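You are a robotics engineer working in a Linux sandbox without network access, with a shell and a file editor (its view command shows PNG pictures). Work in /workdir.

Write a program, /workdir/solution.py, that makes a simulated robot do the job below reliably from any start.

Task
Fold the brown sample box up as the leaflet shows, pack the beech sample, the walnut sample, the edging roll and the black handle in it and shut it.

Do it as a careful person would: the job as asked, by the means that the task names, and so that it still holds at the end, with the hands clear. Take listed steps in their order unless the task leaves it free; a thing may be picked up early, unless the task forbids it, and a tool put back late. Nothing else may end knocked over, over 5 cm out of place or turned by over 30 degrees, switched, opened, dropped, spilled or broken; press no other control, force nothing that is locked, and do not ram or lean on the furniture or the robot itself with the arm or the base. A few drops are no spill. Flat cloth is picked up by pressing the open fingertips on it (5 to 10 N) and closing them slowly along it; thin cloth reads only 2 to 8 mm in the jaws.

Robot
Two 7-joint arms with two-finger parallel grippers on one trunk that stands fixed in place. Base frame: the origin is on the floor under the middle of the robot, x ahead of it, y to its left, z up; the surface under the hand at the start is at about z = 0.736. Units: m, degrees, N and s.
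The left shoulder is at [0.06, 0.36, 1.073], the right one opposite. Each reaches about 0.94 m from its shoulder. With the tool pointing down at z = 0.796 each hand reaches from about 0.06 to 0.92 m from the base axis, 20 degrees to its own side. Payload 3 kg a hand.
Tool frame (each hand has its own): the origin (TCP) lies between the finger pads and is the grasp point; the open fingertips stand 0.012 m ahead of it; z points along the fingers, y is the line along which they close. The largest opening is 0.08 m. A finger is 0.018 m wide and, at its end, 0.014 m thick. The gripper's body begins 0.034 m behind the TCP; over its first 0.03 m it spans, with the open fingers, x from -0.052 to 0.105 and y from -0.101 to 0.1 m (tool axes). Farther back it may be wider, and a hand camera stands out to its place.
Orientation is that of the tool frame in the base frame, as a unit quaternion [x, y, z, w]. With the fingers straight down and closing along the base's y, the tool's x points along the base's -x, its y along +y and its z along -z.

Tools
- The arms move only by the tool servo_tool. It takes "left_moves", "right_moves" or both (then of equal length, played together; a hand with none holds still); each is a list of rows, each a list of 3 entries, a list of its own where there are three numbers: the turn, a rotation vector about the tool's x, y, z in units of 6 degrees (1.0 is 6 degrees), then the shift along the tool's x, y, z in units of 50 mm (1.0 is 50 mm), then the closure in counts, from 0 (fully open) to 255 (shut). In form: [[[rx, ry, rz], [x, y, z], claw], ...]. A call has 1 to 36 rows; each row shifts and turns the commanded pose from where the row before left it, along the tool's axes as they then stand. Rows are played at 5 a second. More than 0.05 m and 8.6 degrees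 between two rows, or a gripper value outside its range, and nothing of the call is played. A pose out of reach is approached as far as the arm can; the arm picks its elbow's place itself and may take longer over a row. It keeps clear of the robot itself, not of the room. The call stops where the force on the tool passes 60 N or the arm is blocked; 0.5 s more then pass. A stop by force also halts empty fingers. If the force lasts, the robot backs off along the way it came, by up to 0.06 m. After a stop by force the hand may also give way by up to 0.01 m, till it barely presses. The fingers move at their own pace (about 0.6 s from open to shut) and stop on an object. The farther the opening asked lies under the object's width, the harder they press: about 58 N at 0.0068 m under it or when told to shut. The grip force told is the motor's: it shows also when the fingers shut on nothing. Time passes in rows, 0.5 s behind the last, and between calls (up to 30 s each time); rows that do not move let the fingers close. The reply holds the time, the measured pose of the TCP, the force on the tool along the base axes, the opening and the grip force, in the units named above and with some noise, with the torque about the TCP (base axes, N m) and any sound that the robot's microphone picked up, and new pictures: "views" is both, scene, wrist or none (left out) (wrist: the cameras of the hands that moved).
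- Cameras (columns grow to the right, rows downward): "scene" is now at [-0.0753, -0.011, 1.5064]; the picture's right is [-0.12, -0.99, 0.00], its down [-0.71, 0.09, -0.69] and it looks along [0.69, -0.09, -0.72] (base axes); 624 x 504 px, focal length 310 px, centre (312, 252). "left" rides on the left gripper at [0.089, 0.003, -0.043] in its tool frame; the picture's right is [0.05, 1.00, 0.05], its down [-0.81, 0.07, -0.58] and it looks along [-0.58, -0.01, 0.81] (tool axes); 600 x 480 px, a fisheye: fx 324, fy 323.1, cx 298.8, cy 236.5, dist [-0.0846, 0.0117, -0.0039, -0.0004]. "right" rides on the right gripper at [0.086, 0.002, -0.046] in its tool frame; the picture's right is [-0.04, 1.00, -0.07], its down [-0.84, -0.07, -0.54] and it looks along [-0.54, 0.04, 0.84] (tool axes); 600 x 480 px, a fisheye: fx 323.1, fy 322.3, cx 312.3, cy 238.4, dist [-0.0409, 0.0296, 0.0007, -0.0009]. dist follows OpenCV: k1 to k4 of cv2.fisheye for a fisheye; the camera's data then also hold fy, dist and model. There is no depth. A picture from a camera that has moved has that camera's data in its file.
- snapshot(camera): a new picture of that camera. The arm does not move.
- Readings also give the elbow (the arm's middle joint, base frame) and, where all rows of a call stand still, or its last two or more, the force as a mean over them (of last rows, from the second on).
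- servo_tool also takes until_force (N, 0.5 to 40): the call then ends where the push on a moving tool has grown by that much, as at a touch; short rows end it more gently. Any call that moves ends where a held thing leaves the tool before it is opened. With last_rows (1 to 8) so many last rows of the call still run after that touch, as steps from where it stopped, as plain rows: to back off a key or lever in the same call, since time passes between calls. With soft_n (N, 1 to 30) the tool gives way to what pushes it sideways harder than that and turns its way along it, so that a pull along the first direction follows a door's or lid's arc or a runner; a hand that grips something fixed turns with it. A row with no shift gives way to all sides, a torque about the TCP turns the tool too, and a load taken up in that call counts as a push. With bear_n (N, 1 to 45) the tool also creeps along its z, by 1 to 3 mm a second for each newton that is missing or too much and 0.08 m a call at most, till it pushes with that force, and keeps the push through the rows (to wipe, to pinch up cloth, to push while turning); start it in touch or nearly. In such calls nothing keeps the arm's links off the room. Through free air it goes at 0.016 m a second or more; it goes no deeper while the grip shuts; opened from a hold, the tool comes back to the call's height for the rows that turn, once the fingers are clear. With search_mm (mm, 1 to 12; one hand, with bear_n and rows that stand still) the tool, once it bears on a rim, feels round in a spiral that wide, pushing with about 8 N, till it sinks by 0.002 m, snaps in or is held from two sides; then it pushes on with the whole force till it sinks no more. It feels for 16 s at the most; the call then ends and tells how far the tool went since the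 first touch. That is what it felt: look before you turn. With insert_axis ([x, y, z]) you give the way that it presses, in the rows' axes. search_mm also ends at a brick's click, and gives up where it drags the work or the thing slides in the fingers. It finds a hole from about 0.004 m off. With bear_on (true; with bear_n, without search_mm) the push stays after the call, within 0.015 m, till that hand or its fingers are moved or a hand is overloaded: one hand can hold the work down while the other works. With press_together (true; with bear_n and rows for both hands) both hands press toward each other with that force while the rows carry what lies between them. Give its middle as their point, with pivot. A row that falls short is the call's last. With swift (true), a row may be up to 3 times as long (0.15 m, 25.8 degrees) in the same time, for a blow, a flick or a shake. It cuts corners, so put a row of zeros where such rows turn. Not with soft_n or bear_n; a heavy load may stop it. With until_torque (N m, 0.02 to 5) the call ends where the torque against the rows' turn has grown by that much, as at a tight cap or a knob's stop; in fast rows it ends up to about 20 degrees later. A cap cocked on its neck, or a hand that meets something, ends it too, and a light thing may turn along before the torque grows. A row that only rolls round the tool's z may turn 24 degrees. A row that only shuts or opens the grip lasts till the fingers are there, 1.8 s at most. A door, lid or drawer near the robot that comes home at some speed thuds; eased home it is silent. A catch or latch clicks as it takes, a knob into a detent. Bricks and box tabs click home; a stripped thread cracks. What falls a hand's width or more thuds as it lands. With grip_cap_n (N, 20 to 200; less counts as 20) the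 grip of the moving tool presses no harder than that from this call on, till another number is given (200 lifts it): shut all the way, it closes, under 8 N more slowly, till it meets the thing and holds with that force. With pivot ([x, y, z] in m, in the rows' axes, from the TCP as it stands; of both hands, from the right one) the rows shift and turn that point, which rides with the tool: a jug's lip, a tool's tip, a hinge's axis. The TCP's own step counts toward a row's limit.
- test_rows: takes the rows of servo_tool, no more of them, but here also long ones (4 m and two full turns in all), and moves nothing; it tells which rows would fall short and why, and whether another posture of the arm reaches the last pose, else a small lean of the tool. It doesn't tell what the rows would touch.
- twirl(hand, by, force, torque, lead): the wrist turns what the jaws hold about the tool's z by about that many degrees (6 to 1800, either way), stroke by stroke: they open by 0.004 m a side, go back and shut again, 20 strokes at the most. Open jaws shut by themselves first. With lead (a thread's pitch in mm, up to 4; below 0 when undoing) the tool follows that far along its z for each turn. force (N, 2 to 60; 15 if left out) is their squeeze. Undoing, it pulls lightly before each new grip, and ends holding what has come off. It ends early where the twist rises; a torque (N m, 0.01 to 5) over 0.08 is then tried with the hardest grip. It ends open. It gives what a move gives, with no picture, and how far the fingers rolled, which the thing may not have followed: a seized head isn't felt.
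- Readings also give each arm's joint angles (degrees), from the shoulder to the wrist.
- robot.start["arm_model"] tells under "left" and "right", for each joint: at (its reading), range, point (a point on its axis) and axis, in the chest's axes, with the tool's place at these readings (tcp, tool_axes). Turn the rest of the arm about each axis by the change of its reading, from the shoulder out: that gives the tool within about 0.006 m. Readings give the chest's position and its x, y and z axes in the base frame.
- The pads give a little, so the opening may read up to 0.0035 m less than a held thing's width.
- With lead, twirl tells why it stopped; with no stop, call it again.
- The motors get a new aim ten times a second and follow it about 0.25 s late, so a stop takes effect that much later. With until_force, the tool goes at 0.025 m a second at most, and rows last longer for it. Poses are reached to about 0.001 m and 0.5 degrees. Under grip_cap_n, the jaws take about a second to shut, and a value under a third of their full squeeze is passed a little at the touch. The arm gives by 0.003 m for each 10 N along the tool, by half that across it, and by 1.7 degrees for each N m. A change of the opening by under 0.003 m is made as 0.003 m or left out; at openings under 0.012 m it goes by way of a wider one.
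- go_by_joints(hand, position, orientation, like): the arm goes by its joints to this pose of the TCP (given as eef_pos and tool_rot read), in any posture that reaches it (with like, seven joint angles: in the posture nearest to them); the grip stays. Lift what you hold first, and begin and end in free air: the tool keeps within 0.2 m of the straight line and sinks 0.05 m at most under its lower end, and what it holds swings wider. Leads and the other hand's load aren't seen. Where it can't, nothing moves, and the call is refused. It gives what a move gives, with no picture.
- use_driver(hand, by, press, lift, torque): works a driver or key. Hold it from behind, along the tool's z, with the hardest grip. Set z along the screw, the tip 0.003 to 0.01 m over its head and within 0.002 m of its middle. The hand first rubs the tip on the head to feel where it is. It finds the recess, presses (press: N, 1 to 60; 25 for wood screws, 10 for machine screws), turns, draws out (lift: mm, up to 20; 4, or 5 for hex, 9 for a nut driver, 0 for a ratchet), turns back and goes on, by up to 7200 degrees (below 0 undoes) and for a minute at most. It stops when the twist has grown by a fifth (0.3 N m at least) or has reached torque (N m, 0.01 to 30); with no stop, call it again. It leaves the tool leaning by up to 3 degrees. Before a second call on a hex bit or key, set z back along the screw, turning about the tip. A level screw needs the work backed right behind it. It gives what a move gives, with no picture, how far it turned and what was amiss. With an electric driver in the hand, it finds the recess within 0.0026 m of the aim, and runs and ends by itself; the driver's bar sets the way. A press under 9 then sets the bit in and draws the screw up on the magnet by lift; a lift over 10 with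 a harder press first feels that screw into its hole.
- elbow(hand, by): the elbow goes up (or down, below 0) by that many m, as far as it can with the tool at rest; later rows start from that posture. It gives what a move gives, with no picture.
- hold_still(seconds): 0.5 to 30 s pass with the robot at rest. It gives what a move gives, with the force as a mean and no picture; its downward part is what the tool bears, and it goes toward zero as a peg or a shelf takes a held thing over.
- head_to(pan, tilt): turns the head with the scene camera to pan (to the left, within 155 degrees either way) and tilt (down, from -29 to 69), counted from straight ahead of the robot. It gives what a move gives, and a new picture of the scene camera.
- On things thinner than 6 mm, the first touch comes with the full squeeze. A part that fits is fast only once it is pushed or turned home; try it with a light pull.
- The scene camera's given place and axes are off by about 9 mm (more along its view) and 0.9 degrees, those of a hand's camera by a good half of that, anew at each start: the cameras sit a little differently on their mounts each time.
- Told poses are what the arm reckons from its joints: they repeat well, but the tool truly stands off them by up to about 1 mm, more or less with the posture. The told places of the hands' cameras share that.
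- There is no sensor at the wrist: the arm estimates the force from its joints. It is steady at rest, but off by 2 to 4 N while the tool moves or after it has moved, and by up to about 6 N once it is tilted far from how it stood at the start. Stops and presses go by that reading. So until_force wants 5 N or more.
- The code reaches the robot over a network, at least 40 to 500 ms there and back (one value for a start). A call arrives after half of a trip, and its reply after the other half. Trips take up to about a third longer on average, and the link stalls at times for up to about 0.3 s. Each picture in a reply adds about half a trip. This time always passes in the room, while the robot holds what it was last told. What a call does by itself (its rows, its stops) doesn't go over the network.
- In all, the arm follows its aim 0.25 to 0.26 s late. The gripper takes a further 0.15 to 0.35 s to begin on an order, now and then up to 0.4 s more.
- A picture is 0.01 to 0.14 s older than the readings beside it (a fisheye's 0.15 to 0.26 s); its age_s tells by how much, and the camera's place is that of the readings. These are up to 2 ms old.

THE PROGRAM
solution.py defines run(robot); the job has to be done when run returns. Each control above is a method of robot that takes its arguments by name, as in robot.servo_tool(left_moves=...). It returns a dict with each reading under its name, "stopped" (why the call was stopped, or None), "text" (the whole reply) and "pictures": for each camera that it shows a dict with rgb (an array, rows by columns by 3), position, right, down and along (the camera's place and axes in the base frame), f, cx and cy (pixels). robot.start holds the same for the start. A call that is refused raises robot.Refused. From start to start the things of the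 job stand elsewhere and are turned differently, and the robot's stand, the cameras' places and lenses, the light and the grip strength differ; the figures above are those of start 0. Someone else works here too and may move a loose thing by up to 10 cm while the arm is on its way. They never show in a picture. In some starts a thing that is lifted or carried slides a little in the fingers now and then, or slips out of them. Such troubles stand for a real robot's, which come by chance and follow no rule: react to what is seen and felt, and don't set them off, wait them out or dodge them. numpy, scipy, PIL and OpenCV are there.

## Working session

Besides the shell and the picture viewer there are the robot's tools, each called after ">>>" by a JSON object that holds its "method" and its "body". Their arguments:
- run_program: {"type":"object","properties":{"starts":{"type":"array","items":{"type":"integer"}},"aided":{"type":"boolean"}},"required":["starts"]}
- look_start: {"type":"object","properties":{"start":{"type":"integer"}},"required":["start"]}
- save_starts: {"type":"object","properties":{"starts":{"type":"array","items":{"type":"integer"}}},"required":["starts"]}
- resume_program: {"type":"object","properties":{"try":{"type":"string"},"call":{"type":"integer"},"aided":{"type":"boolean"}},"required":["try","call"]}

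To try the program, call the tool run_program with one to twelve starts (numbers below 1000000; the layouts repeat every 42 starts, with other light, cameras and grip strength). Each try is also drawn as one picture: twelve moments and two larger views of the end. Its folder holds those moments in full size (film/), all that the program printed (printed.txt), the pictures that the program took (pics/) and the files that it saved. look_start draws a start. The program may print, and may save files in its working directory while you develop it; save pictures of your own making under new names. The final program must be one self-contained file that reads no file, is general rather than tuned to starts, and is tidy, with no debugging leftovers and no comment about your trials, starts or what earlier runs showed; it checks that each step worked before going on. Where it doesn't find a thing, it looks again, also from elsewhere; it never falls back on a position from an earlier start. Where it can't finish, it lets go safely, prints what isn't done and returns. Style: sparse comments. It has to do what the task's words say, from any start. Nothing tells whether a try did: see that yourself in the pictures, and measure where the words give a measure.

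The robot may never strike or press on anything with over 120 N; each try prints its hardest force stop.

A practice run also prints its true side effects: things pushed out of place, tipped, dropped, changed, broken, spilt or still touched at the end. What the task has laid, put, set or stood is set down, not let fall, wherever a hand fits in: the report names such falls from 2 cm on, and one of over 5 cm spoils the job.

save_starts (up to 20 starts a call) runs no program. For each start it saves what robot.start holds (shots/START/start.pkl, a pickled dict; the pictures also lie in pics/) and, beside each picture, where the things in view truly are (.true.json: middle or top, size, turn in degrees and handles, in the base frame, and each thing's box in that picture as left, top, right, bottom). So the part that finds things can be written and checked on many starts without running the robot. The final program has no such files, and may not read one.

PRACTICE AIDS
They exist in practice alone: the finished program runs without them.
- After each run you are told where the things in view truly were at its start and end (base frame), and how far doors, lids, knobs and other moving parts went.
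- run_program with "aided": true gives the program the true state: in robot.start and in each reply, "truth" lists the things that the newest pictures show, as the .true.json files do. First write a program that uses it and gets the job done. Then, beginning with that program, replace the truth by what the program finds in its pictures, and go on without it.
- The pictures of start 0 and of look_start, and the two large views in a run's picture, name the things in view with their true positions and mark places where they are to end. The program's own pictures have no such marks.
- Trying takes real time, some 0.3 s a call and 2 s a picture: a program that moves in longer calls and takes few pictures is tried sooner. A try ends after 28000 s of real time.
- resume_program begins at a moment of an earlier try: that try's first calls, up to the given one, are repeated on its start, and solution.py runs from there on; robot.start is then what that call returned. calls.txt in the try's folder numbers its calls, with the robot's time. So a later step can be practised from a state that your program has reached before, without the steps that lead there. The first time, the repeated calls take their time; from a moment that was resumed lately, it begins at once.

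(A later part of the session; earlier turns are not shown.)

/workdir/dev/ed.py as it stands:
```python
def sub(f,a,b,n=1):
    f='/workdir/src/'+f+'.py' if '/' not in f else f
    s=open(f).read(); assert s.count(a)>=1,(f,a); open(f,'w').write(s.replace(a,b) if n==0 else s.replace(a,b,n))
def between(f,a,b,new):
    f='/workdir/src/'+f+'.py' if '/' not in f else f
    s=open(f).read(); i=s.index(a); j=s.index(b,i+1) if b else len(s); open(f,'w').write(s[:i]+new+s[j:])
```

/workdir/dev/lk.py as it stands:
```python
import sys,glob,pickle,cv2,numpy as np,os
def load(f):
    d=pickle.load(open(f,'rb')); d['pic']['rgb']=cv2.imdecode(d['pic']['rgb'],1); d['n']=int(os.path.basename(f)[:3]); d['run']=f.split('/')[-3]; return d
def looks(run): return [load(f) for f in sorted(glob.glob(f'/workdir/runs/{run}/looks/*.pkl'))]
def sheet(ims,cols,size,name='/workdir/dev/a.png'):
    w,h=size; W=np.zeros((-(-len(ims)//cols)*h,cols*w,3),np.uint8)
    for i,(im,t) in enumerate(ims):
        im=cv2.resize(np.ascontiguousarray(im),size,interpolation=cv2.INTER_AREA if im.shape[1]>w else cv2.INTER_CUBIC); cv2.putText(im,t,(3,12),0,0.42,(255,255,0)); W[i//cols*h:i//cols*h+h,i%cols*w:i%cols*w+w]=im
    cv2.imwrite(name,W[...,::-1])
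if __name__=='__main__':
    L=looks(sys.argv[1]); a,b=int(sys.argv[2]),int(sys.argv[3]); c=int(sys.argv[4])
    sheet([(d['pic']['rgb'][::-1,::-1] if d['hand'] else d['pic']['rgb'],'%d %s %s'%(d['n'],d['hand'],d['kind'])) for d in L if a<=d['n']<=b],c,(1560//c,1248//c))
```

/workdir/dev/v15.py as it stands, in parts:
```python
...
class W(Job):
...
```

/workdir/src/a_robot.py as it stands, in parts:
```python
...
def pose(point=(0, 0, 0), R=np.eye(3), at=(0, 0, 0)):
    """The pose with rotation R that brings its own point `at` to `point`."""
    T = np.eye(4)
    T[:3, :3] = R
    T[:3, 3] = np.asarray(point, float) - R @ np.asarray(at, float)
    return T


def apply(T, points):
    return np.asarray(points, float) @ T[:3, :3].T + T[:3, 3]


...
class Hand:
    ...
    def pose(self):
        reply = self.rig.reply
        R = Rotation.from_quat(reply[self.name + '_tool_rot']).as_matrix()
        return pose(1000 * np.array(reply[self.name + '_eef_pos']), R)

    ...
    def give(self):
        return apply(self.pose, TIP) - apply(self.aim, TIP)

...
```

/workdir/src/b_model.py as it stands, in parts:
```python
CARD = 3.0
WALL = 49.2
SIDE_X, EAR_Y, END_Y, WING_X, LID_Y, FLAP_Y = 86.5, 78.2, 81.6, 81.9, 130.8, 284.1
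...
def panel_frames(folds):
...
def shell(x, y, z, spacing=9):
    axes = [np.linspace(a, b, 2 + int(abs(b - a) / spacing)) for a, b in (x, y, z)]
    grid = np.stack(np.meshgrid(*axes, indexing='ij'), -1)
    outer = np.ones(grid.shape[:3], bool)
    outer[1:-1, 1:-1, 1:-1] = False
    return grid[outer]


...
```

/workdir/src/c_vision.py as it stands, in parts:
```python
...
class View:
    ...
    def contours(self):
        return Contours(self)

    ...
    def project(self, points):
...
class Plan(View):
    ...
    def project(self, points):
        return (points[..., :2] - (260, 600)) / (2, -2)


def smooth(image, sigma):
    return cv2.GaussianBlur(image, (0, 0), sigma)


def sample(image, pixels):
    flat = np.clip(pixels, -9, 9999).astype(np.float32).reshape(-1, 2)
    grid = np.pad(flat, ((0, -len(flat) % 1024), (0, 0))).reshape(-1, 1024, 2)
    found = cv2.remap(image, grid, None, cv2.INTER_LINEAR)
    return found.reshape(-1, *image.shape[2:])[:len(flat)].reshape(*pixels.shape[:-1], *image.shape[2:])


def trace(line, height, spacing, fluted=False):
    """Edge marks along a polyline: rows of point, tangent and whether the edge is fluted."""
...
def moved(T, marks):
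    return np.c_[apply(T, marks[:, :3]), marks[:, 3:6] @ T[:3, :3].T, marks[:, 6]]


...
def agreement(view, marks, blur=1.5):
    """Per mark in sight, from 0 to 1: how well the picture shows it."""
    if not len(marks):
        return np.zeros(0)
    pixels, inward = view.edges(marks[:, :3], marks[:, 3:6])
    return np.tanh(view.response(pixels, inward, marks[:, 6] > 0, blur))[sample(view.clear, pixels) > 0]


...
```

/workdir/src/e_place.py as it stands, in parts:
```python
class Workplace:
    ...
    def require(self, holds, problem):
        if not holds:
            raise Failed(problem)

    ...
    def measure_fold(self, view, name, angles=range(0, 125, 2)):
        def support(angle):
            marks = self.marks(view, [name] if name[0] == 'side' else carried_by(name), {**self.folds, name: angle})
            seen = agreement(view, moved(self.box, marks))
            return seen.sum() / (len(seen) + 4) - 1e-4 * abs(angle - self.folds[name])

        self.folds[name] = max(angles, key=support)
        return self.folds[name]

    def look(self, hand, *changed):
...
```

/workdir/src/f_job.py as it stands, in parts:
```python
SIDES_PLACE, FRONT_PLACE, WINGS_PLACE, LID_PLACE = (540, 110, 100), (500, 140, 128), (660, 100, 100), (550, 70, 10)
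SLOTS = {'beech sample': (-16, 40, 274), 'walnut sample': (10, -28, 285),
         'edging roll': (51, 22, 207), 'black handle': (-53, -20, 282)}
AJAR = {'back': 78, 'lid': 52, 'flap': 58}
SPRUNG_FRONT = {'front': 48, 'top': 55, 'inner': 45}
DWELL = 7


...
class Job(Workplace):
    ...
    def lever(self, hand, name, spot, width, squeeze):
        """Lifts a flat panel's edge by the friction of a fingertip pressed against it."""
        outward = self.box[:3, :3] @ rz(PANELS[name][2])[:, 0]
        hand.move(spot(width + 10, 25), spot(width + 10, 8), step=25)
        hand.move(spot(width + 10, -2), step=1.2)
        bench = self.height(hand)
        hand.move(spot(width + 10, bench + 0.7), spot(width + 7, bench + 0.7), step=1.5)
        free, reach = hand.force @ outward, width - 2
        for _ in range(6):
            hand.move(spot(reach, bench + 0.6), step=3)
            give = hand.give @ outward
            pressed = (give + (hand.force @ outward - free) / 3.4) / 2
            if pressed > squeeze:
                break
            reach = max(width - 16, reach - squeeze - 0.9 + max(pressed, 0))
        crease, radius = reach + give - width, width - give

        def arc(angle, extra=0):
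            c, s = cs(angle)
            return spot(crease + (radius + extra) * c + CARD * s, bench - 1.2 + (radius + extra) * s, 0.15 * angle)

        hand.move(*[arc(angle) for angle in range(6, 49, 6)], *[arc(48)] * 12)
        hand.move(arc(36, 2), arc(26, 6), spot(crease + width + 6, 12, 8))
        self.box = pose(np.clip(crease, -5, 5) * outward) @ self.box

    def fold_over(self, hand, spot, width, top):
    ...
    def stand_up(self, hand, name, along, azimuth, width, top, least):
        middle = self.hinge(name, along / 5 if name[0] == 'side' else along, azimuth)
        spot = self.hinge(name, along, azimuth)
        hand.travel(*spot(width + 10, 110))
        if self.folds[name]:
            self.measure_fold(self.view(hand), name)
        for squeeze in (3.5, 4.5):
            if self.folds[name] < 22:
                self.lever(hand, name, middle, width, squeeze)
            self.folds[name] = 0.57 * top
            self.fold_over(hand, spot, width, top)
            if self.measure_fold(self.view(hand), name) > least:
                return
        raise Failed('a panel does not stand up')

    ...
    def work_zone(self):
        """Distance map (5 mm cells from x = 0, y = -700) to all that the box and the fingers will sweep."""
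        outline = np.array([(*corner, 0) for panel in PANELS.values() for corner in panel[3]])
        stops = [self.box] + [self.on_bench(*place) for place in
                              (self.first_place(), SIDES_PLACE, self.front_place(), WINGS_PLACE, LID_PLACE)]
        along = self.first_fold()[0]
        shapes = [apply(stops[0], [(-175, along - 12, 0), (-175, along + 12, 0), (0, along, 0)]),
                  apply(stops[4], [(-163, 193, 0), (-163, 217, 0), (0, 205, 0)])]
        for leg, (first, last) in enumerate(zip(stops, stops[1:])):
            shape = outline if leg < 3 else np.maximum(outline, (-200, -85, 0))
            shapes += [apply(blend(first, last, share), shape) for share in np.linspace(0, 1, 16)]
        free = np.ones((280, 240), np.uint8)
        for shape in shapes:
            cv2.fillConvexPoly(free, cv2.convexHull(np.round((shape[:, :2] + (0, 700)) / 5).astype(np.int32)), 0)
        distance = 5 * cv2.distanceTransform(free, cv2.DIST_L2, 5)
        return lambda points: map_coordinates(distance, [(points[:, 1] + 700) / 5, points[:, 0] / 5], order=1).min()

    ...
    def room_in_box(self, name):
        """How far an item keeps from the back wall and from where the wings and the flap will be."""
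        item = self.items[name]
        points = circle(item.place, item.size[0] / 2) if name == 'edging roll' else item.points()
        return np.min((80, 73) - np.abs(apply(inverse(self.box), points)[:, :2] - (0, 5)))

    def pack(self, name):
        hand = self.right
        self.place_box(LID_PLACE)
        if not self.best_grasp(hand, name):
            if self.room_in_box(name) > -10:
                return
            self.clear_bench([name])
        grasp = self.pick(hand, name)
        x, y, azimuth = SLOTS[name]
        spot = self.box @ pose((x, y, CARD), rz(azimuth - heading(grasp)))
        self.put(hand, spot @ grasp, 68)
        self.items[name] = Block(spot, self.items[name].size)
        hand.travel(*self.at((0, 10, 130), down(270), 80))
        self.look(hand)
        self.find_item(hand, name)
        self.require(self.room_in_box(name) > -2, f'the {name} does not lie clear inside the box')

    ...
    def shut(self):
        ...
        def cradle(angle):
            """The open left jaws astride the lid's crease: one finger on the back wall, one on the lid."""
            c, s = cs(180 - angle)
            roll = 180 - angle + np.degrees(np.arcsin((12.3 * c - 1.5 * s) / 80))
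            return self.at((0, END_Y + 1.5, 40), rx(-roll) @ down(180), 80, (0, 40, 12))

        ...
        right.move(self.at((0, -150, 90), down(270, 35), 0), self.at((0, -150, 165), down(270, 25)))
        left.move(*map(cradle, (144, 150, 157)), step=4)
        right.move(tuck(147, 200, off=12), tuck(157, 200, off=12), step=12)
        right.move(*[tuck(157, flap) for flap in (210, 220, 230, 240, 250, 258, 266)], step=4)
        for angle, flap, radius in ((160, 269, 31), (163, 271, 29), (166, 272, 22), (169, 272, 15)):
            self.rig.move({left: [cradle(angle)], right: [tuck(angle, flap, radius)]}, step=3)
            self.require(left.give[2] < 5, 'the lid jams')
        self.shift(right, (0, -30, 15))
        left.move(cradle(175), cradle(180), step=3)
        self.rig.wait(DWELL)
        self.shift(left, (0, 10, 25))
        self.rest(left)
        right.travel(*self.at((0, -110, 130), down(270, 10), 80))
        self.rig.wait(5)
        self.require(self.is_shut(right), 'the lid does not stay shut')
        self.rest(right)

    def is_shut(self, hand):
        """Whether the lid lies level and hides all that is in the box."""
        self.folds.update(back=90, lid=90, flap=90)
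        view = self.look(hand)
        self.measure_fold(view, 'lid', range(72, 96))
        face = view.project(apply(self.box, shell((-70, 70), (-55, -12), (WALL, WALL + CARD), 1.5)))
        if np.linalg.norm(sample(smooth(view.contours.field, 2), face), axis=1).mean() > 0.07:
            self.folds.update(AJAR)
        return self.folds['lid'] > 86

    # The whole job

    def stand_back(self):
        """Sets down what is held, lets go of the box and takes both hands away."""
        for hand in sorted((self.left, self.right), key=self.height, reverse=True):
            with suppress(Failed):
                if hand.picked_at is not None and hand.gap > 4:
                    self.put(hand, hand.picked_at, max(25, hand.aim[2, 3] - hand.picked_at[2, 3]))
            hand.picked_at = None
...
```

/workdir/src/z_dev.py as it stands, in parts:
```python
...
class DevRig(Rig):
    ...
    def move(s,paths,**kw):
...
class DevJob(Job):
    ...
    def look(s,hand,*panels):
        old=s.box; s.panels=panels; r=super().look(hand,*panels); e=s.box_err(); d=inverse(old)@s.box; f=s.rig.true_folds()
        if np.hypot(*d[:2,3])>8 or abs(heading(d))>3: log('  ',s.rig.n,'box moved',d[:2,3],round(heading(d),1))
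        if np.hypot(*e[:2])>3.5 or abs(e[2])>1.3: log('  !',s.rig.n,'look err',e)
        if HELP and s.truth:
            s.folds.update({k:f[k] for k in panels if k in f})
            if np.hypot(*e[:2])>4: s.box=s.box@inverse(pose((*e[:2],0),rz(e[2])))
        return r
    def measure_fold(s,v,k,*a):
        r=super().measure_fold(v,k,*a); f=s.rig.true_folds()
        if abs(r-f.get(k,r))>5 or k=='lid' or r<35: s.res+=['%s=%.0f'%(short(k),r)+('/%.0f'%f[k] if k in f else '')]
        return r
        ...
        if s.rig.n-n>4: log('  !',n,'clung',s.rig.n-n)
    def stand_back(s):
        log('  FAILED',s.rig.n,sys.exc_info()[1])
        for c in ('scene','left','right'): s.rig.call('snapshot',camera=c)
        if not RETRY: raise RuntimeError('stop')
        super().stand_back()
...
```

```bash
cd /workdir && python3 - <<'E'
import sys; sys.path.insert(0,'dev')
from ed import *
f='f_job'
between(f,"SLOTS = {","AJAR =","""SLOTS = {'beech sample': (-10, 39, 273), 'walnut sample': (-1, -31, 272),
         'edging roll': (46, 22, 207), 'black handle': (-52, -19, 275)}
""")
sub(f,"spot(width + 10, bench + 0.7), spot(width + 7, bench + 0.7)","spot(width + 10, bench - 0.3), spot(width + 7, bench - 0.3)")
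sub(f,"spot(reach, bench + 0.6)","spot(reach, bench - 0.7)")
sub(f,"""        self.box = pose(np.clip(crease, -5, 5) * outward) @ self.box
""","""        if pressed > squeeze / 2:
            self.box = pose(np.clip(crease, -5, 5) * outward) @ self.box
""")
sub(f,"along / 5 if name[0] == 'side' else along, azimuth)","{'side': along / 5, 'wing': WING_Y}.get(name[0], along), azimuth)")
sub(f,"[(-163, 193, 0), (-163, 217, 0), (0, 205, 0)]","[(-163, WING_Y - 12, 0), (-163, WING_Y + 36, 0), (0, WING_Y, 0)]")
sub(f,"DWELL = 7\n","WING_Y = 205\nDWELL = 7\n")
sub(f,"np.min((80, 73) -","np.min((75, 73) -")
sub(f,"self.room_in_box(name) > -10","self.room_in_box(name) > -14")
sub(f,"""        left.move(cradle(175), cradle(180), step=3)
""","""        left.move(cradle(175), cradle(180), step=3)
        self.require(left.give[2] < 6, 'something keeps the lid up')
""")
between(f,"""        view = self.look(hand)
        self.measure_fold(view, 'lid'""","    # The whole job","""        contours = self.look(hand).contours
        sides = np.concatenate([trace([(x, 220), (x, FLAP_Y)], 0, 4) for x in (-83.4, 83.4)])
        lids = [self.box @ panel_frames({**self.folds, 'lid': angle})['lid'] for angle in range(88, 93)]
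        level = any(agreement(contours, moved(lid, sides)).sum() > 0.3 * len(sides) for lid in lids)
        face = contours.project(apply(self.box, shell((-70, 70), (-55, -12), (WALL, WALL + CARD), 1.5)))
        if level and np.linalg.norm(sample(smooth(contours.field, 2), face), axis=1).mean() < 0.07:
            return True
        self.folds.update(AJAR)
        return False

""")
sub('e_place',"""        self.folds[name] = max(angles, key=support)
        return self.folds[name]
""","""        angle = max(angles, key=support)
        self.require(support(angle) > 0.17, 'a fold cannot be made out')
        self.folds[name] = angle
        return angle
""")
E
cat > dev/v17.py <<'E'
import sys; sys.path.insert(0,'/workdir/dev')
from v15 import *
import re
o=[]
for r in sorted(glob.glob('/workdir/runs/0[5-9]*')):
    fs=sorted(glob.glob(r+'/looks/*.pkl'))
    if not fs: continue
    d=load(fs[-1])
    if 'shut' not in d['stage'] or d['folds']['lid']!=90 or 'mount' not in d: continue
    w=W(d); ok=w.is_shut(None)
    sides = np.concatenate([trace([(x, 220), (x, FLAP_Y)], 0, 4) for x in (-83.4, 83.4)])
    v=max(agreement(w.v.contours, moved(w.box @ panel_frames({**w.folds,'back':90, 'lid': a})['lid'], sides)).sum()/len(sides) for a in range(88,93))
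    face = w.v.project(apply(w.box, shell((-70, 70), (-55, -12), (WALL, WALL + CARD), 1.5)))
    o.append((round(float(v),2),round(float(np.linalg.norm(sample(smooth(w.v.contours.field, 2), face), axis=1).mean()),3),ok,r[14:]))
print(len(o),sorted(o)[:6],sorted(o,key=lambda x:-x[1])[:4])
E
python3 dev/v17.py; for r in runs/06[67]* runs/07[89]*; do grep " shut " $r/trace.txt | tail -4 | grep -o "l:e [-0-9. ]*" | awk '{printf "%s ",$4}'; echo -n "| "; done
```

```text
60 [(0.13, 0.033, False, '079_start153'), (0.49, 0.02, True, '059_start111'), (0.49, 0.174, False, '055_start3'), (0.62, 0.025, True, '057_start65'), (0.64, 0.016, True, '066_start116'), (0.66, 0.027, True, '056_start40')] [(0.49, 0.174, False, '055_start3'), (0.13, 0.033, False, '079_start153'), (0.84, 0.029, True, '057_start67'), (0.66, 0.027, True, '056_start40')]
-0.2 | | | | | | | | | 0.8 | | | | | | | | | | 0.7 | | | | | | | | | | | 14.4 -0.3 | | | 0.7 -0.5 | | | | | -0.2 | 
```

```bash
cd /workdir && sed -i "s/    def stand_back(s):/    def is_shut(s,hand):\n        r=super().is_shut(hand); f=s.rig.true_folds(); s.res+=['shut %s %.0f'%(r,f.get('lid',0)+f.get('back',0))]; return r\n    def stand_back(s):/" src/z_dev.py && dev/build "RETRY=True" && df -h /workdir | tail -1 && du -sh runs
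```

```text
/dev/vda        252G  6.5G   75G   8% /
4.9G	runs
```

>>> {"method": "run_program", "body": {"starts": [153,155,157,178,186,187,188,189,190,191], "aided": true}}

```text
start 153: the program ran to its end; ended at 1366 s after 898 calls; force stops 0; side effects: none; picture: runs/080_start153/film.png
truly, at the start (base frame, m): brown sample box middle [0.626, -0.001, 0.734], turned 108.0 degrees; beech sample middle [0.608, -0.248, 0.742], turned -6.0 degrees; brown sample box inside top [0.625, -0.001, 0.736], turned 108.0 degrees; walnut sample middle [0.695, -0.217, 0.742], turned -144.0 degrees; edging roll middle [0.931, -0.292, 0.742], turned -111.0 degrees; black handle middle [0.781, -0.301, 0.739], turned 50.0 degrees; brown sample box right side middle [0.592, 0.105, 0.734], turned to 0.0 degrees (shut 90.0, open 0.0); brown sample box right back ear middle [0.491, 0.073, 0.734], turned to 0.0 degrees (shut 90.0, open 0.0); brown sample box left lid wing middle [0.457, -0.161, 0.734], turned to 0.0 degrees (shut 90.0, open 0.0); brown sample box left back ear middle [0.56, -0.139, 0.734], turned to 0.0 degrees (shut 90.0, open 0.0); brown sample box right front ear middle [0.694, 0.138, 0.734], turned to -0.0 degrees (shut 90.0, open 0.0); brown sample box back wall middle [0.525, -0.033, 0.734], turned to -0.0 degrees (shut 90.0, open 0.0); aerial coupler middle [0.574, -0.62, 0.751], turned -92.0 degrees; brown sample box right lid wing middle [0.395, 0.031, 0.734], turned to 0.0 degrees (shut 90.0, open 0.0); brown sample box left side middle [0.66, -0.106, 0.734], turned to 0.0 degrees (shut 90.0, open 0.0); large grommet cover middle [0.643, -0.635, 0.75], turned -92.0 degrees
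truly, at the end (base frame, m): brown sample box middle [0.548, 0.068, 0.734], turned 11.0 degrees; beech sample middle [0.529, 0.104, 0.745], turned 13.0 degrees; walnut sample middle [0.552, 0.035, 0.745], turned -168.0 degrees; edging roll middle [0.592, 0.1, 0.745], turned 140.0 degrees; black handle middle [0.495, 0.039, 0.742], turned 93.0 degrees; aerial coupler middle [0.574, -0.62, 0.751], turned -92.0 degrees; large grommet cover middle [0.643, -0.635, 0.75], turned -92.0 degrees; large grommet middle [0.728, -0.638, 0.747], turned -92.0 degrees
truly, parts that move: brown sample box right side turns from 90 (shut) to 0 (open) degrees: 0 at the start, 0 to 154.1 on the way, 90.5 at the end; brown sample box right back ear turns from 90 (shut) to 0 (open) degrees: 0 at the start, -56.8 to 157 on the way, 89.5 at the end; brown sample box left lid wing turns from 90 (shut) to 0 (open) degrees: 0 at the start, 0 to 154.1 on the way, 91.1 at the end; brown sample box left back ear turns from 90 (shut) to 0 (open) degrees: 0 at the start, -52.9 to 156.3 on the way, 89.5 at the end; brown sample box right front ear turns from 90 (shut) to 0 (open) degrees: -0 at the start, -56.8 to 151.9 on the way, 89.6 at the end; brown sample box back wall turns from 90 (shut) to 0 (open) degrees: -0 at the start, -1.9 to 90.6 on the way, 87.4 at the end; brown sample box right lid wing turns from 90 (shut) to 0 (open) degrees: 0 at the start, 0 to 157.9 on the way, 93.5 at the end; brown sample box left side turns from 90 (shut) to 0 (open) degrees: 0 at the start, 0 to 153 on the way, 89.7 at the end

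start 155: the program ran to its end; ended at 1092 s after 603 calls; force stops 0; side effects: none; picture: runs/080_start155/film.png
truly, at the start (base frame, m): brown sample box middle [0.629, 0.287, 0.75], turned 37.0 degrees; beech sample middle [0.748, -0.072, 0.757], turned 94.0 degrees; brown sample box inside top [0.628, 0.288, 0.751], turned 37.0 degrees; walnut sample middle [0.62, -0.081, 0.757], turned 103.0 degrees; edging roll middle [0.802, -0.145, 0.757], turned 158.0 degrees; black handle middle [0.653, -0.195, 0.755], turned -63.0 degrees; large grommet cover middle [0.572, -0.444, 0.766], turned -92.0 degrees; large grommet middle [0.657, -0.446, 0.763], turned -92.0 degrees; brown sample box left side middle [0.54, 0.22, 0.75], turned to 0.0 degrees (shut 90.0, open 0.0); aerial coupler middle [0.502, -0.43, 0.767], turned -92.0 degrees; brown sample box left back ear middle [0.477, 0.305, 0.75], turned to 0.0 degrees (shut 90.0, open 0.0); brown sample box left front ear middle [0.604, 0.134, 0.75], turned to -0.0 degrees (shut 90.0, open 0.0); brown sample box back wall middle [0.566, 0.372, 0.75], turned to -0.0 degrees (shut 90.0, open 0.0); brown sample box front wall middle [0.693, 0.201, 0.75], turned to -0.0 degrees (shut 90.0, open 0.0); brown sample box wall top middle [0.709, 0.179, 0.75], turned to -0.0 degrees (shut 90.0, open 0.0); brown sample box left lid wing middle [0.423, 0.396, 0.75], turned to 0.0 degrees (shut 90.0, open 0.0)
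truly, at the end (base frame, m): brown sample box middle [0.547, 0.068, 0.75], turned 10.0 degrees; aerial coupler middle [0.502, -0.43, 0.767], turned -92.0 degrees; large grommet cover middle [0.572, -0.444, 0.766], turned -92.0 degrees; large grommet middle [0.657, -0.446, 0.763], turned -92.0 degrees
truly, parts that move: brown sample box left side turns from 90 (shut) to 0 (open) degrees: 0 at the start, 0 to 152.1 on the way, 89.8 at the end; brown sample box left back ear turns from 90 (shut) to 0 (open) degrees: 0 at the start, -49.6 to 153.6 on the way, 89.4 at the end; brown sample box left front ear turns from 90 (shut) to 0 (open) degrees: -0 at the start, -49.7 to 147.2 on the way, 89.6 at the end; brown sample box back wall turns from 90 (shut) to 0 (open) degrees: -0 at the start, -2 to 90.5 on the way, 87.4 at the end; brown sample box front wall turns from 90 (shut) to 0 (open) degrees: -0 at the start, -0 to 90.9 on the way, 89.4 at the end; brown sample box wall top turns from 90 (shut) to 0 (open) degrees: -0 at the start, -0 to 97.9 on the way, 89.7 at the end; brown sample box left lid wing turns from 90 (shut) to 0 (open) degrees: 0 at the start, 0 to 157.5 on the way, 93.1 at the end; brown sample box lid flap turns from 90 (shut) to 0 (open) degrees: 0 at the start, 0 to 106.7 on the way, 87.5 at the end

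start 157: the program ran to its end; ended at 1019 s after 599 calls; force stops 0; side effects: none; picture: runs/080_start157/film.png
truly, at the start (base frame, m): brown sample box middle [0.585, 0.225, 0.732], turned 132.0 degrees; beech sample middle [0.586, -0.101, 0.74], turned 32.0 degrees; brown sample box inside top [0.583, 0.224, 0.734], turned 132.0 degrees; walnut sample middle [0.839, -0.223, 0.74], turned -91.0 degrees; edging roll middle [0.586, -0.192, 0.741], turned 72.0 degrees; black handle middle [0.656, 0.005, 0.737], turned 70.0 degrees; aerial coupler middle [0.609, -0.5, 0.749], turned -83.0 degrees; large grommet cover middle [0.68, -0.503, 0.748], turned -83.0 degrees; brown sample box front wall middle [0.664, 0.296, 0.732], turned to -0.0 degrees (shut 90.0, open 0.0); brown sample box right side middle [0.511, 0.309, 0.732], turned to 0.0 degrees (shut 90.0, open 0.0); brown sample box wall top middle [0.685, 0.314, 0.732], turned to -0.0 degrees (shut 90.0, open 0.0); brown sample box right front ear middle [0.591, 0.38, 0.732], turned to -0.0 degrees (shut 90.0, open 0.0); brown sample box back wall middle [0.505, 0.155, 0.732], turned to -0.0 degrees (shut 90.0, open 0.0); brown sample box left side middle [0.658, 0.142, 0.732], turned to 0.0 degrees (shut 90.0, open 0.0); large grommet middle [0.764, -0.493, 0.745], turned -83.0 degrees; brown sample box inner wall middle [0.706, 0.333, 0.732], turned to 0.0 degrees (shut 90.0, open 0.0)
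truly, at the end (base frame, m): brown sample box middle [0.546, 0.067, 0.732], turned 10.0 degrees; aerial coupler middle [0.609, -0.5, 0.749], turned -83.0 degrees; large grommet cover middle [0.68, -0.503, 0.748], turned -83.0 degrees; large grommet middle [0.764, -0.493, 0.745], turned -83.0 degrees
truly, parts that move: brown sample box front wall turns from 90 (shut) to 0 (open) degrees: -0 at the start, -4.7 to 90.8 on the way, 89.4 at the end; brown sample box right side turns from 90 (shut) to 0 (open) degrees: 0 at the start, 0 to 154.9 on the way, 89.9 at the end; brown sample box wall top turns from 90 (shut) to 0 (open) degrees: -0 at the start, -1.7 to 97.2 on the way, 90.2 at the end; brown sample box right front ear turns from 90 (shut) to 0 (open) degrees: -0 at the start, -59.3 to 149.5 on the way, 89.6 at the end; brown sample box back wall turns from 90 (shut) to 0 (open) degrees: -0 at the start, -1.9 to 90.6 on the way, 87.4 at the end; brown sample box left side turns from 90 (shut) to 0 (open) degrees: 0 at the start, 0 to 152.5 on the way, 89.7 at the end; brown sample box inner wall turns from 90 (shut) to 0 (open) degrees: 0 at the start, -1.5 to 110.6 on the way, 89 at the end; brown sample box right back ear turns from 90 (shut) to 0 (open) degrees: 0 at the start, -59.2 to 154.3 on the way, 89.4 at the end

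start 178: the program ran to its end; ended at 1024 s after 555 calls; force stops 0; side effects: none; picture: runs/080_start178/film.png
truly, at the start (base frame, m): brown sample box middle [0.609, 0.01, 0.744], turned -3.0 degrees; beech sample middle [0.834, -0.131, 0.751], turned 177.0 degrees; brown sample box inside top [0.609, 0.011, 0.746], turned -3.0 degrees; walnut sample middle [0.712, -0.248, 0.751], turned 11.0 degrees; edging roll middle [0.826, -0.275, 0.752], turned -170.0 degrees; black handle middle [0.582, -0.337, 0.749], turned 31.0 degrees; brown sample box left side middle [0.498, 0.016, 0.744], turned to 0.0 degrees (shut 90.0, open 0.0); aerial coupler middle [0.579, -0.578, 0.761], turned -85.0 degrees; brown sample box left back ear middle [0.504, 0.121, 0.744], turned to 0.0 degrees (shut 90.0, open 0.0); large grommet cover middle [0.65, -0.584, 0.76], turned -85.0 degrees; brown sample box left front ear middle [0.493, -0.092, 0.744], turned to -0.0 degrees (shut 90.0, open 0.0); brown sample box left lid wing middle [0.52, 0.225, 0.744], turned to 0.0 degrees (shut 90.0, open 0.0); brown sample box back wall middle [0.615, 0.116, 0.744], turned to -0.0 degrees (shut 90.0, open 0.0); large grommet middle [0.734, -0.576, 0.757], turned -85.0 degrees; brown sample box front wall middle [0.604, -0.097, 0.744], turned to -0.0 degrees (shut 90.0, open 0.0); brown sample box lid middle [0.621, 0.217, 0.744], turned to 0.0 degrees (shut 90.0, open 0.0)
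truly, at the end (base frame, m): brown sample box middle [0.547, 0.066, 0.744], turned 10.0 degrees; aerial coupler middle [0.579, -0.578, 0.761], turned -85.0 degrees; large grommet cover middle [0.65, -0.584, 0.76], turned -85.0 degrees; large grommet middle [0.734, -0.576, 0.757], turned -85.0 degrees
truly, parts that move: brown sample box left side turns from 90 (shut) to 0 (open) degrees: 0 at the start, 0 to 156.4 on the way, 90.1 at the end; brown sample box left back ear turns from 90 (shut) to 0 (open) degrees: 0 at the start, -64.2 to 154.4 on the way, 89.4 at the end; brown sample box left front ear turns from 90 (shut) to 0 (open) degrees: -0 at the start, -64.2 to 150.3 on the way, 89.6 at the end; brown sample box left lid wing turns from 90 (shut) to 0 (open) degrees: 0 at the start, 0 to 156.4 on the way, 92.3 at the end; brown sample box back wall turns from 90 (shut) to 0 (open) degrees: -0 at the start, -1.9 to 90.6 on the way, 87.3 at the end; brown sample box front wall turns from 90 (shut) to 0 (open) degrees: -0 at the start, -4.4 to 91 on the way, 89.4 at the end; brown sample box lid turns from 90 (shut) to 0 (open) degrees: 0 at the start, -0.8 to 91.4 on the way, 91.4 at the end; brown sample box lid flap turns from 90 (shut) to 0 (open) degrees: 0 at the start, 0 to 105 on the way, 88 at the end

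start 186: the program ran to its end; ended at 1103 s after 601 calls; force stops 0; side effects: none; picture: runs/080_start186/film.png
truly, at the start (base frame, m): brown sample box middle [0.539, 0.189, 0.748], turned 13.0 degrees; beech sample middle [0.819, -0.05, 0.755], turned 68.0 degrees; brown sample box inside top [0.538, 0.191, 0.749], turned 13.0 degrees; walnut sample middle [0.728, 0.04, 0.755], turned -133.0 degrees; edging roll middle [0.538, -0.088, 0.757], turned -100.0 degrees; black handle middle [0.679, -0.188, 0.752], turned -79.0 degrees; brown sample box right back ear middle [0.623, 0.317, 0.748], turned to 0.0 degrees (shut 90.0, open 0.0); brown sample box right side middle [0.647, 0.214, 0.748], turned to 0.0 degrees (shut 90.0, open 0.0); brown sample box back wall middle [0.514, 0.293, 0.748], turned to -0.0 degrees (shut 90.0, open 0.0); brown sample box right lid wing middle [0.589, 0.417, 0.748], turned to 0.0 degrees (shut 90.0, open 0.0); brown sample box lid middle [0.492, 0.391, 0.748], turned to 0.0 degrees (shut 90.0, open 0.0); leaflet middle [0.883, 0.256, 0.879], turned -84.0 degrees; brown sample box right front ear middle [0.671, 0.11, 0.748], turned to -0.0 degrees (shut 90.0, open 0.0); brown sample box left back ear middle [0.407, 0.267, 0.748], turned to 0.0 degrees (shut 90.0, open 0.0); brown sample box front wall middle [0.563, 0.086, 0.748], turned to -0.0 degrees (shut 90.0, open 0.0); brown sample box left side middle [0.43, 0.164, 0.748], turned to 0.0 degrees (shut 90.0, open 0.0)
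truly, at the end (base frame, m): brown sample box middle [0.549, 0.068, 0.748], turned 10.0 degrees; aerial coupler middle [0.566, -0.481, 0.765], turned -84.0 degrees; large grommet cover middle [0.637, -0.486, 0.764], turned -84.0 degrees; large grommet middle [0.722, -0.476, 0.761], turned -84.0 degrees
truly, parts that move: brown sample box right back ear turns from 90 (shut) to 0 (open) degrees: 0 at the start, -52.6 to 154.1 on the way, 89.4 at the end; brown sample box right side turns from 90 (shut) to 0 (open) degrees: 0 at the start, 0 to 152.9 on the way, 89.9 at the end; brown sample box back wall turns from 90 (shut) to 0 (open) degrees: -0 at the start, -2 to 90.5 on the way, 87.4 at the end; brown sample box right lid wing turns from 90 (shut) to 0 (open) degrees: 0 at the start, 0 to 155.7 on the way, 92.3 at the end; brown sample box lid turns from 90 (shut) to 0 (open) degrees: 0 at the start, -0.8 to 91.7 on the way, 91.7 at the end; brown sample box right front ear turns from 90 (shut) to 0 (open) degrees: -0 at the start, -52.6 to 146.6 on the way, 89.6 at the end; brown sample box left back ear turns from 90 (shut) to 0 (open) degrees: 0 at the start, -60.9 to 153 on the way, 89.4 at the end; brown sample box front wall turns from 90 (shut) to 0 (open) degrees: -0 at the start, -1.2 to 90.8 on the way, 89.4 at the end

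start 187: the program ran to its end; ended at 1060 s after 578 calls; force stops 0; side effects: none; picture: runs/080_start187/film.png
truly, at the start (base frame, m): brown sample box middle [0.599, 0.091, 0.749], turned 109.0 degrees; beech sample middle [0.752, -0.269, 0.757], turned 11.0 degrees; brown sample box inside top [0.597, 0.091, 0.75], turned 109.0 degrees; walnut sample middle [0.795, -0.032, 0.757], turned 20.0 degrees; edging roll middle [0.572, -0.17, 0.756], turned -101.0 degrees; black handle middle [0.736, -0.164, 0.753], turned 45.0 degrees; brown sample box right back ear middle [0.463, 0.163, 0.749], turned to 0.0 degrees (shut 90.0, open 0.0); brown sample box left back ear middle [0.534, -0.048, 0.749], turned to 0.0 degrees (shut 90.0, open 0.0); brown sample box left lid wing middle [0.431, -0.072, 0.749], turned to 0.0 degrees (shut 90.0, open 0.0); brown sample box right side middle [0.563, 0.197, 0.749], turned to 0.0 degrees (shut 90.0, open 0.0); brown sample box back wall middle [0.498, 0.057, 0.749], turned to -0.0 degrees (shut 90.0, open 0.0); aerial coupler middle [0.546, -0.524, 0.766], turned -93.0 degrees; brown sample box right lid wing middle [0.367, 0.12, 0.749], turned to 0.0 degrees (shut 90.0, open 0.0); brown sample box lid middle [0.402, 0.025, 0.749], turned to 0.0 degrees (shut 90.0, open 0.0); brown sample box left side middle [0.634, -0.014, 0.749], turned to 0.0 degrees (shut 90.0, open 0.0); brown sample box right front ear middle [0.665, 0.231, 0.749], turned to -0.0 degrees (shut 90.0, open 0.0)
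truly, at the end (base frame, m): brown sample box middle [0.55, 0.068, 0.749], turned 10.0 degrees; brown sample box inside top [0.549, 0.07, 0.75], turned 10.0 degrees; aerial coupler middle [0.546, -0.524, 0.766], turned -93.0 degrees; large grommet cover middle [0.615, -0.539, 0.765], turned -93.0 degrees; large grommet middle [0.7, -0.543, 0.762], turned -93.0 degrees
truly, parts that move: brown sample box right back ear turns from 90 (shut) to 0 (open) degrees: 0 at the start, -48.6 to 153 on the way, 89.4 at the end; brown sample box left back ear turns from 90 (shut) to 0 (open) degrees: 0 at the start, -60.4 to 153.8 on the way, 89.4 at the end; brown sample box left lid wing turns from 90 (shut) to 0 (open) degrees: 0 at the start, 0 to 155.7 on the way, 92.1 at the end; brown sample box right side turns from 90 (shut) to 0 (open) degrees: 0 at the start, 0 to 151.8 on the way, 90.4 at the end; brown sample box back wall turns from 90 (shut) to 0 (open) degrees: -0 at the start, -2 to 90.5 on the way, 87.4 at the end; brown sample box right lid wing turns from 90 (shut) to 0 (open) degrees: 0 at the start, 0 to 155.1 on the way, 91.7 at the end; brown sample box lid turns from 90 (shut) to 0 (open) degrees: 0 at the start, -0.8 to 91.9 on the way, 91.9 at the end; brown sample box left side turns from 90 (shut) to 0 (open) degrees: 0 at the start, 0 to 155.2 on the way, 90 at the end

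start 188: the program ran to its end; ended at 1220 s after 604 calls; force stops 0; side effects: none; picture: runs/080_start188/film.png
truly, at the start (base frame, m): brown sample box middle [0.655, 0.138, 0.745], turned 34.0 degrees; beech sample middle [0.715, -0.136, 0.753], turned -19.0 degrees; brown sample box inside top [0.654, 0.14, 0.746], turned 34.0 degrees; walnut sample middle [0.609, -0.125, 0.753], turned -4.0 degrees; edging roll middle [0.875, -0.163, 0.753], turned -17.0 degrees; black handle middle [0.505, -0.01, 0.75], turned 9.0 degrees; brown sample box right lid wing middle [0.622, 0.369, 0.745], turned to 0.0 degrees (shut 90.0, open 0.0); brown sample box right back ear middle [0.688, 0.288, 0.745], turned to 0.0 degrees (shut 90.0, open 0.0); brown sample box back wall middle [0.596, 0.227, 0.745], turned to -0.0 degrees (shut 90.0, open 0.0); brown sample box lid middle [0.539, 0.31, 0.745], turned to 0.0 degrees (shut 90.0, open 0.0); brown sample box right side middle [0.747, 0.2, 0.745], turned to 0.0 degrees (shut 90.0, open 0.0); brown sample box lid flap middle [0.486, 0.391, 0.745], turned to 0.0 degrees (shut 90.0, open 0.0); brown sample box left lid wing middle [0.454, 0.257, 0.745], turned to 0.0 degrees (shut 90.0, open 0.0); brown sample box left back ear middle [0.504, 0.164, 0.745], turned to 0.0 degrees (shut 90.0, open 0.0); brown sample box left side middle [0.562, 0.076, 0.745], turned to 0.0 degrees (shut 90.0, open 0.0); brown sample box right front ear middle [0.807, 0.111, 0.745], turned to -0.0 degrees (shut 90.0, open 0.0)
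truly, at the end (base frame, m): brown sample box middle [0.548, 0.066, 0.745], turned 9.0 degrees; aerial coupler middle [0.481, -0.445, 0.762], turned -97.0 degrees; large grommet cover middle [0.549, -0.466, 0.761], turned -97.0 degrees; large grommet middle [0.634, -0.476, 0.758], turned -97.0 degrees; leaflet middle [0.758, -0.817, 0.876], turned -86.0 degrees
truly, parts that move: brown sample box right lid wing turns from 90 (shut) to 0 (open) degrees: 0 at the start, 0 to 157.5 on the way, 93.3 at the end; brown sample box right back ear turns from 90 (shut) to 0 (open) degrees: 0 at the start, -54 to 154.7 on the way, 89.4 at the end; brown sample box back wall turns from 90 (shut) to 0 (open) degrees: -0 at the start, -1.9 to 90.6 on the way, 87.4 at the end; brown sample box lid turns from 90 (shut) to 0 (open) degrees: 0 at the start, -0.8 to 91.6 on the way, 91.6 at the end; brown sample box right side turns from 90 (shut) to 0 (open) degrees: 0 at the start, 0 to 153.3 on the way, 89.9 at the end; brown sample box lid flap turns from 90 (shut) to 0 (open) degrees: 0 at the start, 0 to 104.3 on the way, 87.8 at the end; brown sample box left lid wing turns from 90 (shut) to 0 (open) degrees: 0 at the start, 0 to 157.2 on the way, 93.1 at the end; brown sample box left back ear turns from 90 (shut) to 0 (open) degrees: 0 at the start, -62.5 to 155.1 on the way, 89.4 at the end

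start 189: the program ran to its end; ended at 1031 s after 621 calls; force stops 0; side effects: none; picture: runs/080_start189/film.png
truly, at the start (base frame, m): brown sample box middle [0.664, 0.164, 0.736], turned 49.0 degrees; beech sample middle [0.64, -0.154, 0.744], turned 100.0 degrees; brown sample box inside top [0.662, 0.165, 0.738], turned 49.0 degrees; walnut sample middle [0.859, -0.021, 0.744], turned -130.0 degrees; edging roll middle [0.636, -0.044, 0.744], turned -147.0 degrees; black handle middle [0.759, -0.015, 0.744], turned -48.0 degrees; brown sample box left lid wing middle [0.439, 0.226, 0.736], turned to 0.0 degrees (shut 90.0, open 0.0); brown sample box lid middle [0.507, 0.3, 0.736], turned to 0.0 degrees (shut 90.0, open 0.0); brown sample box left back ear middle [0.511, 0.15, 0.736], turned to 0.0 degrees (shut 90.0, open 0.0); brown sample box back wall middle [0.584, 0.234, 0.736], turned to 0.0 degrees (shut 90.0, open 0.0); aerial coupler middle [0.606, -0.434, 0.753], turned -85.0 degrees; large grommet cover middle [0.677, -0.439, 0.752], turned -85.0 degrees; brown sample box lid flap middle [0.435, 0.364, 0.736], turned to 0.0 degrees (shut 90.0, open 0.0); large grommet middle [0.762, -0.431, 0.749], turned -85.0 degrees; brown sample box right lid wing middle [0.571, 0.378, 0.736], turned to 0.0 degrees (shut 90.0, open 0.0); brown sample box left side middle [0.591, 0.08, 0.736], turned to 0.0 degrees (shut 90.0, open 0.0)
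truly, at the end (base frame, m): brown sample box middle [0.546, 0.067, 0.736], turned 10.0 degrees; brown sample box inside top [0.546, 0.069, 0.738], turned 10.0 degrees; aerial coupler middle [0.606, -0.434, 0.753], turned -85.0 degrees; large grommet cover middle [0.677, -0.439, 0.752], turned -85.0 degrees; large grommet middle [0.762, -0.431, 0.749], turned -85.0 degrees
truly, parts that move: brown sample box left lid wing turns from 90 (shut) to 0 (open) degrees: 0 at the start, 0 to 157.3 on the way, 92.3 at the end; brown sample box lid turns from 90 (shut) to 0 (open) degrees: 0 at the start, -0.8 to 92.4 on the way, 92.4 at the end; brown sample box left back ear turns from 90 (shut) to 0 (open) degrees: 0 at the start, -60.7 to 155 on the way, 89.4 at the end; brown sample box back wall turns from 90 (shut) to 0 (open) degrees: 0 at the start, -1.9 to 90.5 on the way, 87.4 at the end; brown sample box lid flap turns from 90 (shut) to 0 (open) degrees: 0 at the start, 0 to 104.2 on the way, 87.2 at the end; brown sample box right lid wing turns from 90 (shut) to 0 (open) degrees: 0 at the start, 0 to 157.1 on the way, 92.5 at the end; brown sample box left side turns from 90 (shut) to 0 (open) degrees: 0 at the start, 0 to 155.3 on the way, 89.4 at the end; brown sample box right back ear turns from 90 (shut) to 0 (open) degrees: 0 at the start, -51.2 to 153.1 on the way, 89.4 at the end

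start 190: the program ran to its end; ended at 1000 s after 555 calls; force stops 0; side effects: none; picture: runs/080_start190/film.png
truly, at the start (base frame, m): brown sample box middle [0.682, 0.057, 0.75], turned 9.0 degrees; beech sample middle [0.715, -0.166, 0.758], turned -117.0 degrees; brown sample box inside top [0.682, 0.059, 0.752], turned 9.0 degrees; walnut sample middle [0.63, -0.243, 0.758], turned -172.0 degrees; edging roll middle [0.784, -0.365, 0.758], turned 155.0 degrees; black handle middle [0.822, -0.254, 0.755], turned 66.0 degrees; brown sample box left side middle [0.572, 0.039, 0.75], turned to 0.0 degrees (shut 90.0, open 0.0); brown sample box left back ear middle [0.556, 0.144, 0.75], turned to 0.0 degrees (shut 90.0, open 0.0); brown sample box left front ear middle [0.589, -0.067, 0.75], turned to -0.0 degrees (shut 90.0, open 0.0); brown sample box left lid wing middle [0.549, 0.249, 0.75], turned to 0.0 degrees (shut 90.0, open 0.0); aerial coupler middle [0.516, -0.613, 0.767], turned -92.0 degrees; brown sample box back wall middle [0.665, 0.162, 0.75], turned to -0.0 degrees (shut 90.0, open 0.0); brown sample box inner wall middle [0.707, -0.103, 0.75], turned to 0.0 degrees (shut 90.0, open 0.0); brown sample box wall top middle [0.703, -0.075, 0.75], turned to -0.0 degrees (shut 90.0, open 0.0); brown sample box front wall middle [0.699, -0.048, 0.75], turned to -0.0 degrees (shut 90.0, open 0.0); large grommet cover middle [0.586, -0.627, 0.766], turned -92.0 degrees
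truly, at the end (base frame, m): brown sample box middle [0.547, 0.066, 0.75], turned 10.0 degrees; aerial coupler middle [0.516, -0.613, 0.767], turned -92.0 degrees; large grommet cover middle [0.586, -0.627, 0.766], turned -92.0 degrees; large grommet middle [0.671, -0.631, 0.763], turned -92.0 degrees
truly, parts that move: brown sample box left side turns from 90 (shut) to 0 (open) degrees: 0 at the start, 0 to 153.3 on the way, 90 at the end; brown sample box left back ear turns from 90 (shut) to 0 (open) degrees: 0 at the start, -53.9 to 153.6 on the way, 89.4 at the end; brown sample box left front ear turns from 90 (shut) to 0 (open) degrees: -0 at the start, -54 to 148.2 on the way, 89.6 at the end; brown sample box left lid wing turns from 90 (shut) to 0 (open) degrees: 0 at the start, 0 to 155.8 on the way, 92.1 at the end; brown sample box back wall turns from 90 (shut) to 0 (open) degrees: -0 at the start, -2 to 90.5 on the way, 87.4 at the end; brown sample box inner wall turns from 90 (shut) to 0 (open) degrees: 0 at the start, 0 to 110.1 on the way, 89 at the end; brown sample box wall top turns from 90 (shut) to 0 (open) degrees: -0 at the start, -0 to 97.2 on the way, 90.2 at the end; brown sample box front wall turns from 90 (shut) to 0 (open) degrees: -0 at the start, -0 to 91 on the way, 89.4 at the end

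start 191: the program ran to its end; ended at 962 s after 545 calls; force stops 0; side effects: none; picture: runs/080_start191/film.png
truly, at the start (base frame, m): brown sample box middle [0.71, 0.0, 0.74], turned -14.0 degrees; beech sample middle [0.53, -0.37, 0.748], turned 174.0 degrees; brown sample box inside top [0.711, 0.001, 0.742], turned -14.0 degrees; walnut sample middle [0.707, -0.428, 0.748], turned 120.0 degrees; edging roll middle [0.775, -0.347, 0.749], turned 97.0 degrees; black handle middle [0.628, -0.273, 0.744], turned 62.0 degrees; brown sample box inner wall middle [0.67, -0.157, 0.74], turned to 0.0 degrees (shut 90.0, open 0.0); brown sample box left side middle [0.603, 0.028, 0.74], turned to 0.0 degrees (shut 90.0, open 0.0); aerial coupler middle [0.572, -0.65, 0.757], turned -92.0 degrees; brown sample box left front ear middle [0.576, -0.077, 0.74], turned to -0.0 degrees (shut 90.0, open 0.0); brown sample box wall top middle [0.677, -0.13, 0.74], turned to -0.0 degrees (shut 90.0, open 0.0); brown sample box left back ear middle [0.629, 0.13, 0.74], turned to 0.0 degrees (shut 90.0, open 0.0); large grommet cover middle [0.641, -0.665, 0.756], turned -92.0 degrees; brown sample box front wall middle [0.684, -0.103, 0.74], turned to -0.0 degrees (shut 90.0, open 0.0); large grommet middle [0.726, -0.668, 0.753], turned -92.0 degrees; brown sample box left lid wing middle [0.665, 0.229, 0.74], turned to 0.0 degrees (shut 90.0, open 0.0)
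truly, at the end (base frame, m): brown sample box inside top [0.547, 0.068, 0.742], turned 10.0 degrees; aerial coupler middle [0.572, -0.65, 0.757], turned -92.0 degrees; large grommet cover middle [0.641, -0.665, 0.756], turned -92.0 degrees; large grommet middle [0.726, -0.668, 0.753], turned -92.0 degrees
truly, parts that move: brown sample box inner wall turns from 90 (shut) to 0 (open) degrees: 0 at the start, 0 to 111.4 on the way, 88.8 at the end; brown sample box left side turns from 90 (shut) to 0 (open) degrees: 0 at the start, 0 to 153.2 on the way, 89.5 at the end; brown sample box left front ear turns from 90 (shut) to 0 (open) degrees: -0 at the start, -53.7 to 147.3 on the way, 89.6 at the end; brown sample box wall top turns from 90 (shut) to 0 (open) degrees: -0 at the start, -0 to 97.9 on the way, 90.3 at the end; brown sample box left back ear turns from 90 (shut) to 0 (open) degrees: 0 at the start, -53.6 to 153.5 on the way, 89.4 at the end; brown sample box front wall turns from 90 (shut) to 0 (open) degrees: -0 at the start, -0 to 90.9 on the way, 89.4 at the end; brown sample box left lid wing turns from 90 (shut) to 0 (open) degrees: 0 at the start, 0 to 156.7 on the way, 92.2 at the end; brown sample box back wall turns from 90 (shut) to 0 (open) degrees: -0 at the start, -1.9 to 90.5 on the way, 87.4 at the end
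```

```bash
cd /workdir && dev/q 10
```

```text
== 080_start153: [8 c290 lock 24 top=93.2 ff28.8 grips(6, 265)] 
  ! 431 STOP row 7 (right hand): touch 
  ! 441 STOP row 7 (right hand): touch 
  ! 452 STOP row 7 (right hand): touch 
  ! 462 STOP row 7 (right hand): touch 
  ! 473 STOP row 7 (right hand): touch 
  ! 483 STOP row 7 (right hand): touch 
  FAILED 484 the beech sample could not be taken 
  ! 508 STOP row 7 (right hand): touch 
  ! 518 STOP row 7 (right hand): touch 
  ! 529 STOP row 7 (right hand): touch 
  ! 540 STOP row 7 (right hand): touch 
  ! 550 STOP row 7 (right hand): touch 
  ! 560 STOP row 7 (right hand): touch 
  FAILED 561 the beech sample could not be taken 
  ! 585 STOP row 7 (right hand): touch 
  ! 595 STOP row 7 (right hand): touch 
  ! 605 STOP row 7 (right hand): touch 
  ! 615 STOP row 7 (right hand): touch 
  ! 626 STOP row 7 (right hand): touch 
  ! 637 STOP row 7 (right hand): touch 
  FAILED 638 the beech sample could not be taken 
  ! 662 STOP row 7 (right hand): touch 
  ! 673 STOP row 7 (right hand): touch 
  ! 683 STOP row 7 (right hand): touch 
  ! 693 STOP row 7 (right hand): touch 
  ! 704 STOP row 7 (right hand): touch 
  ! 714 STOP row 7 (right hand): touch 
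  FAILED 715 the beech sample could not be taken 
  ! 738 STOP row 7 (right hand): touch 
  ! 749 STOP row 7 (right hand): touch 
  ! 779 walnut sample not seen 
  ! 779 see walnut sample err [-39.2  22.5] 0 [17 c898 shut True 180] 
== 080_start155: [8 c314 lock 24 top=89.8 ff25.5] 
  ! 453 beech sample not seen 
  ! 453 see beech sample err [-63. -18.] 0 
  ! 459 beech sample not seen 
  ! 459 see beech sample err [-63. -18.] 0 [17 c603 shut True 92] 
== 080_start157: [8 c336 lock 24 top=90.3 ff28.8 grips(7, 311)] 
  ! 557 STOP row 6 (right hand): touch [17 c599 shut True 93] 
== 080_start178: [8 c292 lock 24 top=89.9 ff31.9 grips(7, 267)] 
  ! 553 look err [-0.6  4.6  0.2] [17 c555 shut True 91] 
== 080_start186: [8 c334 lock 24 top=89.2 ff31.0 grips(6, 309)] [17 c601 shut True 92] 
== 080_start187: 
  ! 54 STOP row 3 (right hand): the held thing left the tool; the comma 
  FAILED 54 row 3 (right hand): the held thing left the tool
== 080_start188: 
  ! 74 see black handle err [-6.1  0.4] 0 
  ! 81 STOP row 6 (right hand): touch [8 c316 lock 24 top=90.3 ff32.1 grips(7, 291)] 
  ! 504 edging roll not seen 
  ! 504 see edging roll err [70.6 50.8] 0 
  ! 510 edging roll not seen 
  ! 510 see edging roll err [70.6 50.8] 0 [17 c604 shut True 92] 
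== 080_start189: 
  ! 44 missing ['walnut sample'] 
  ! 54 missing ['walnut sample'] [0 c64 z 0.0 [-0.7 -0.6 -0.1]] [8 c357 lock 24 top=90.6 ff31.6 grips(7, 332)] [17 c621 shut True 92] 
== 080_start190: [8 c293 lock 24 top=90.3 ff32.8 grips(7, 268)] [16 c523 stand(5, 508)] [17 c555 shut True 92] 
== 080_start191: 
   61 box moved [-44.5  23.9] -0.6 [8 c282 lock 24 top=90.4 ff26.4 grips(7, 257)] [17 c545 shut True 92] 
```

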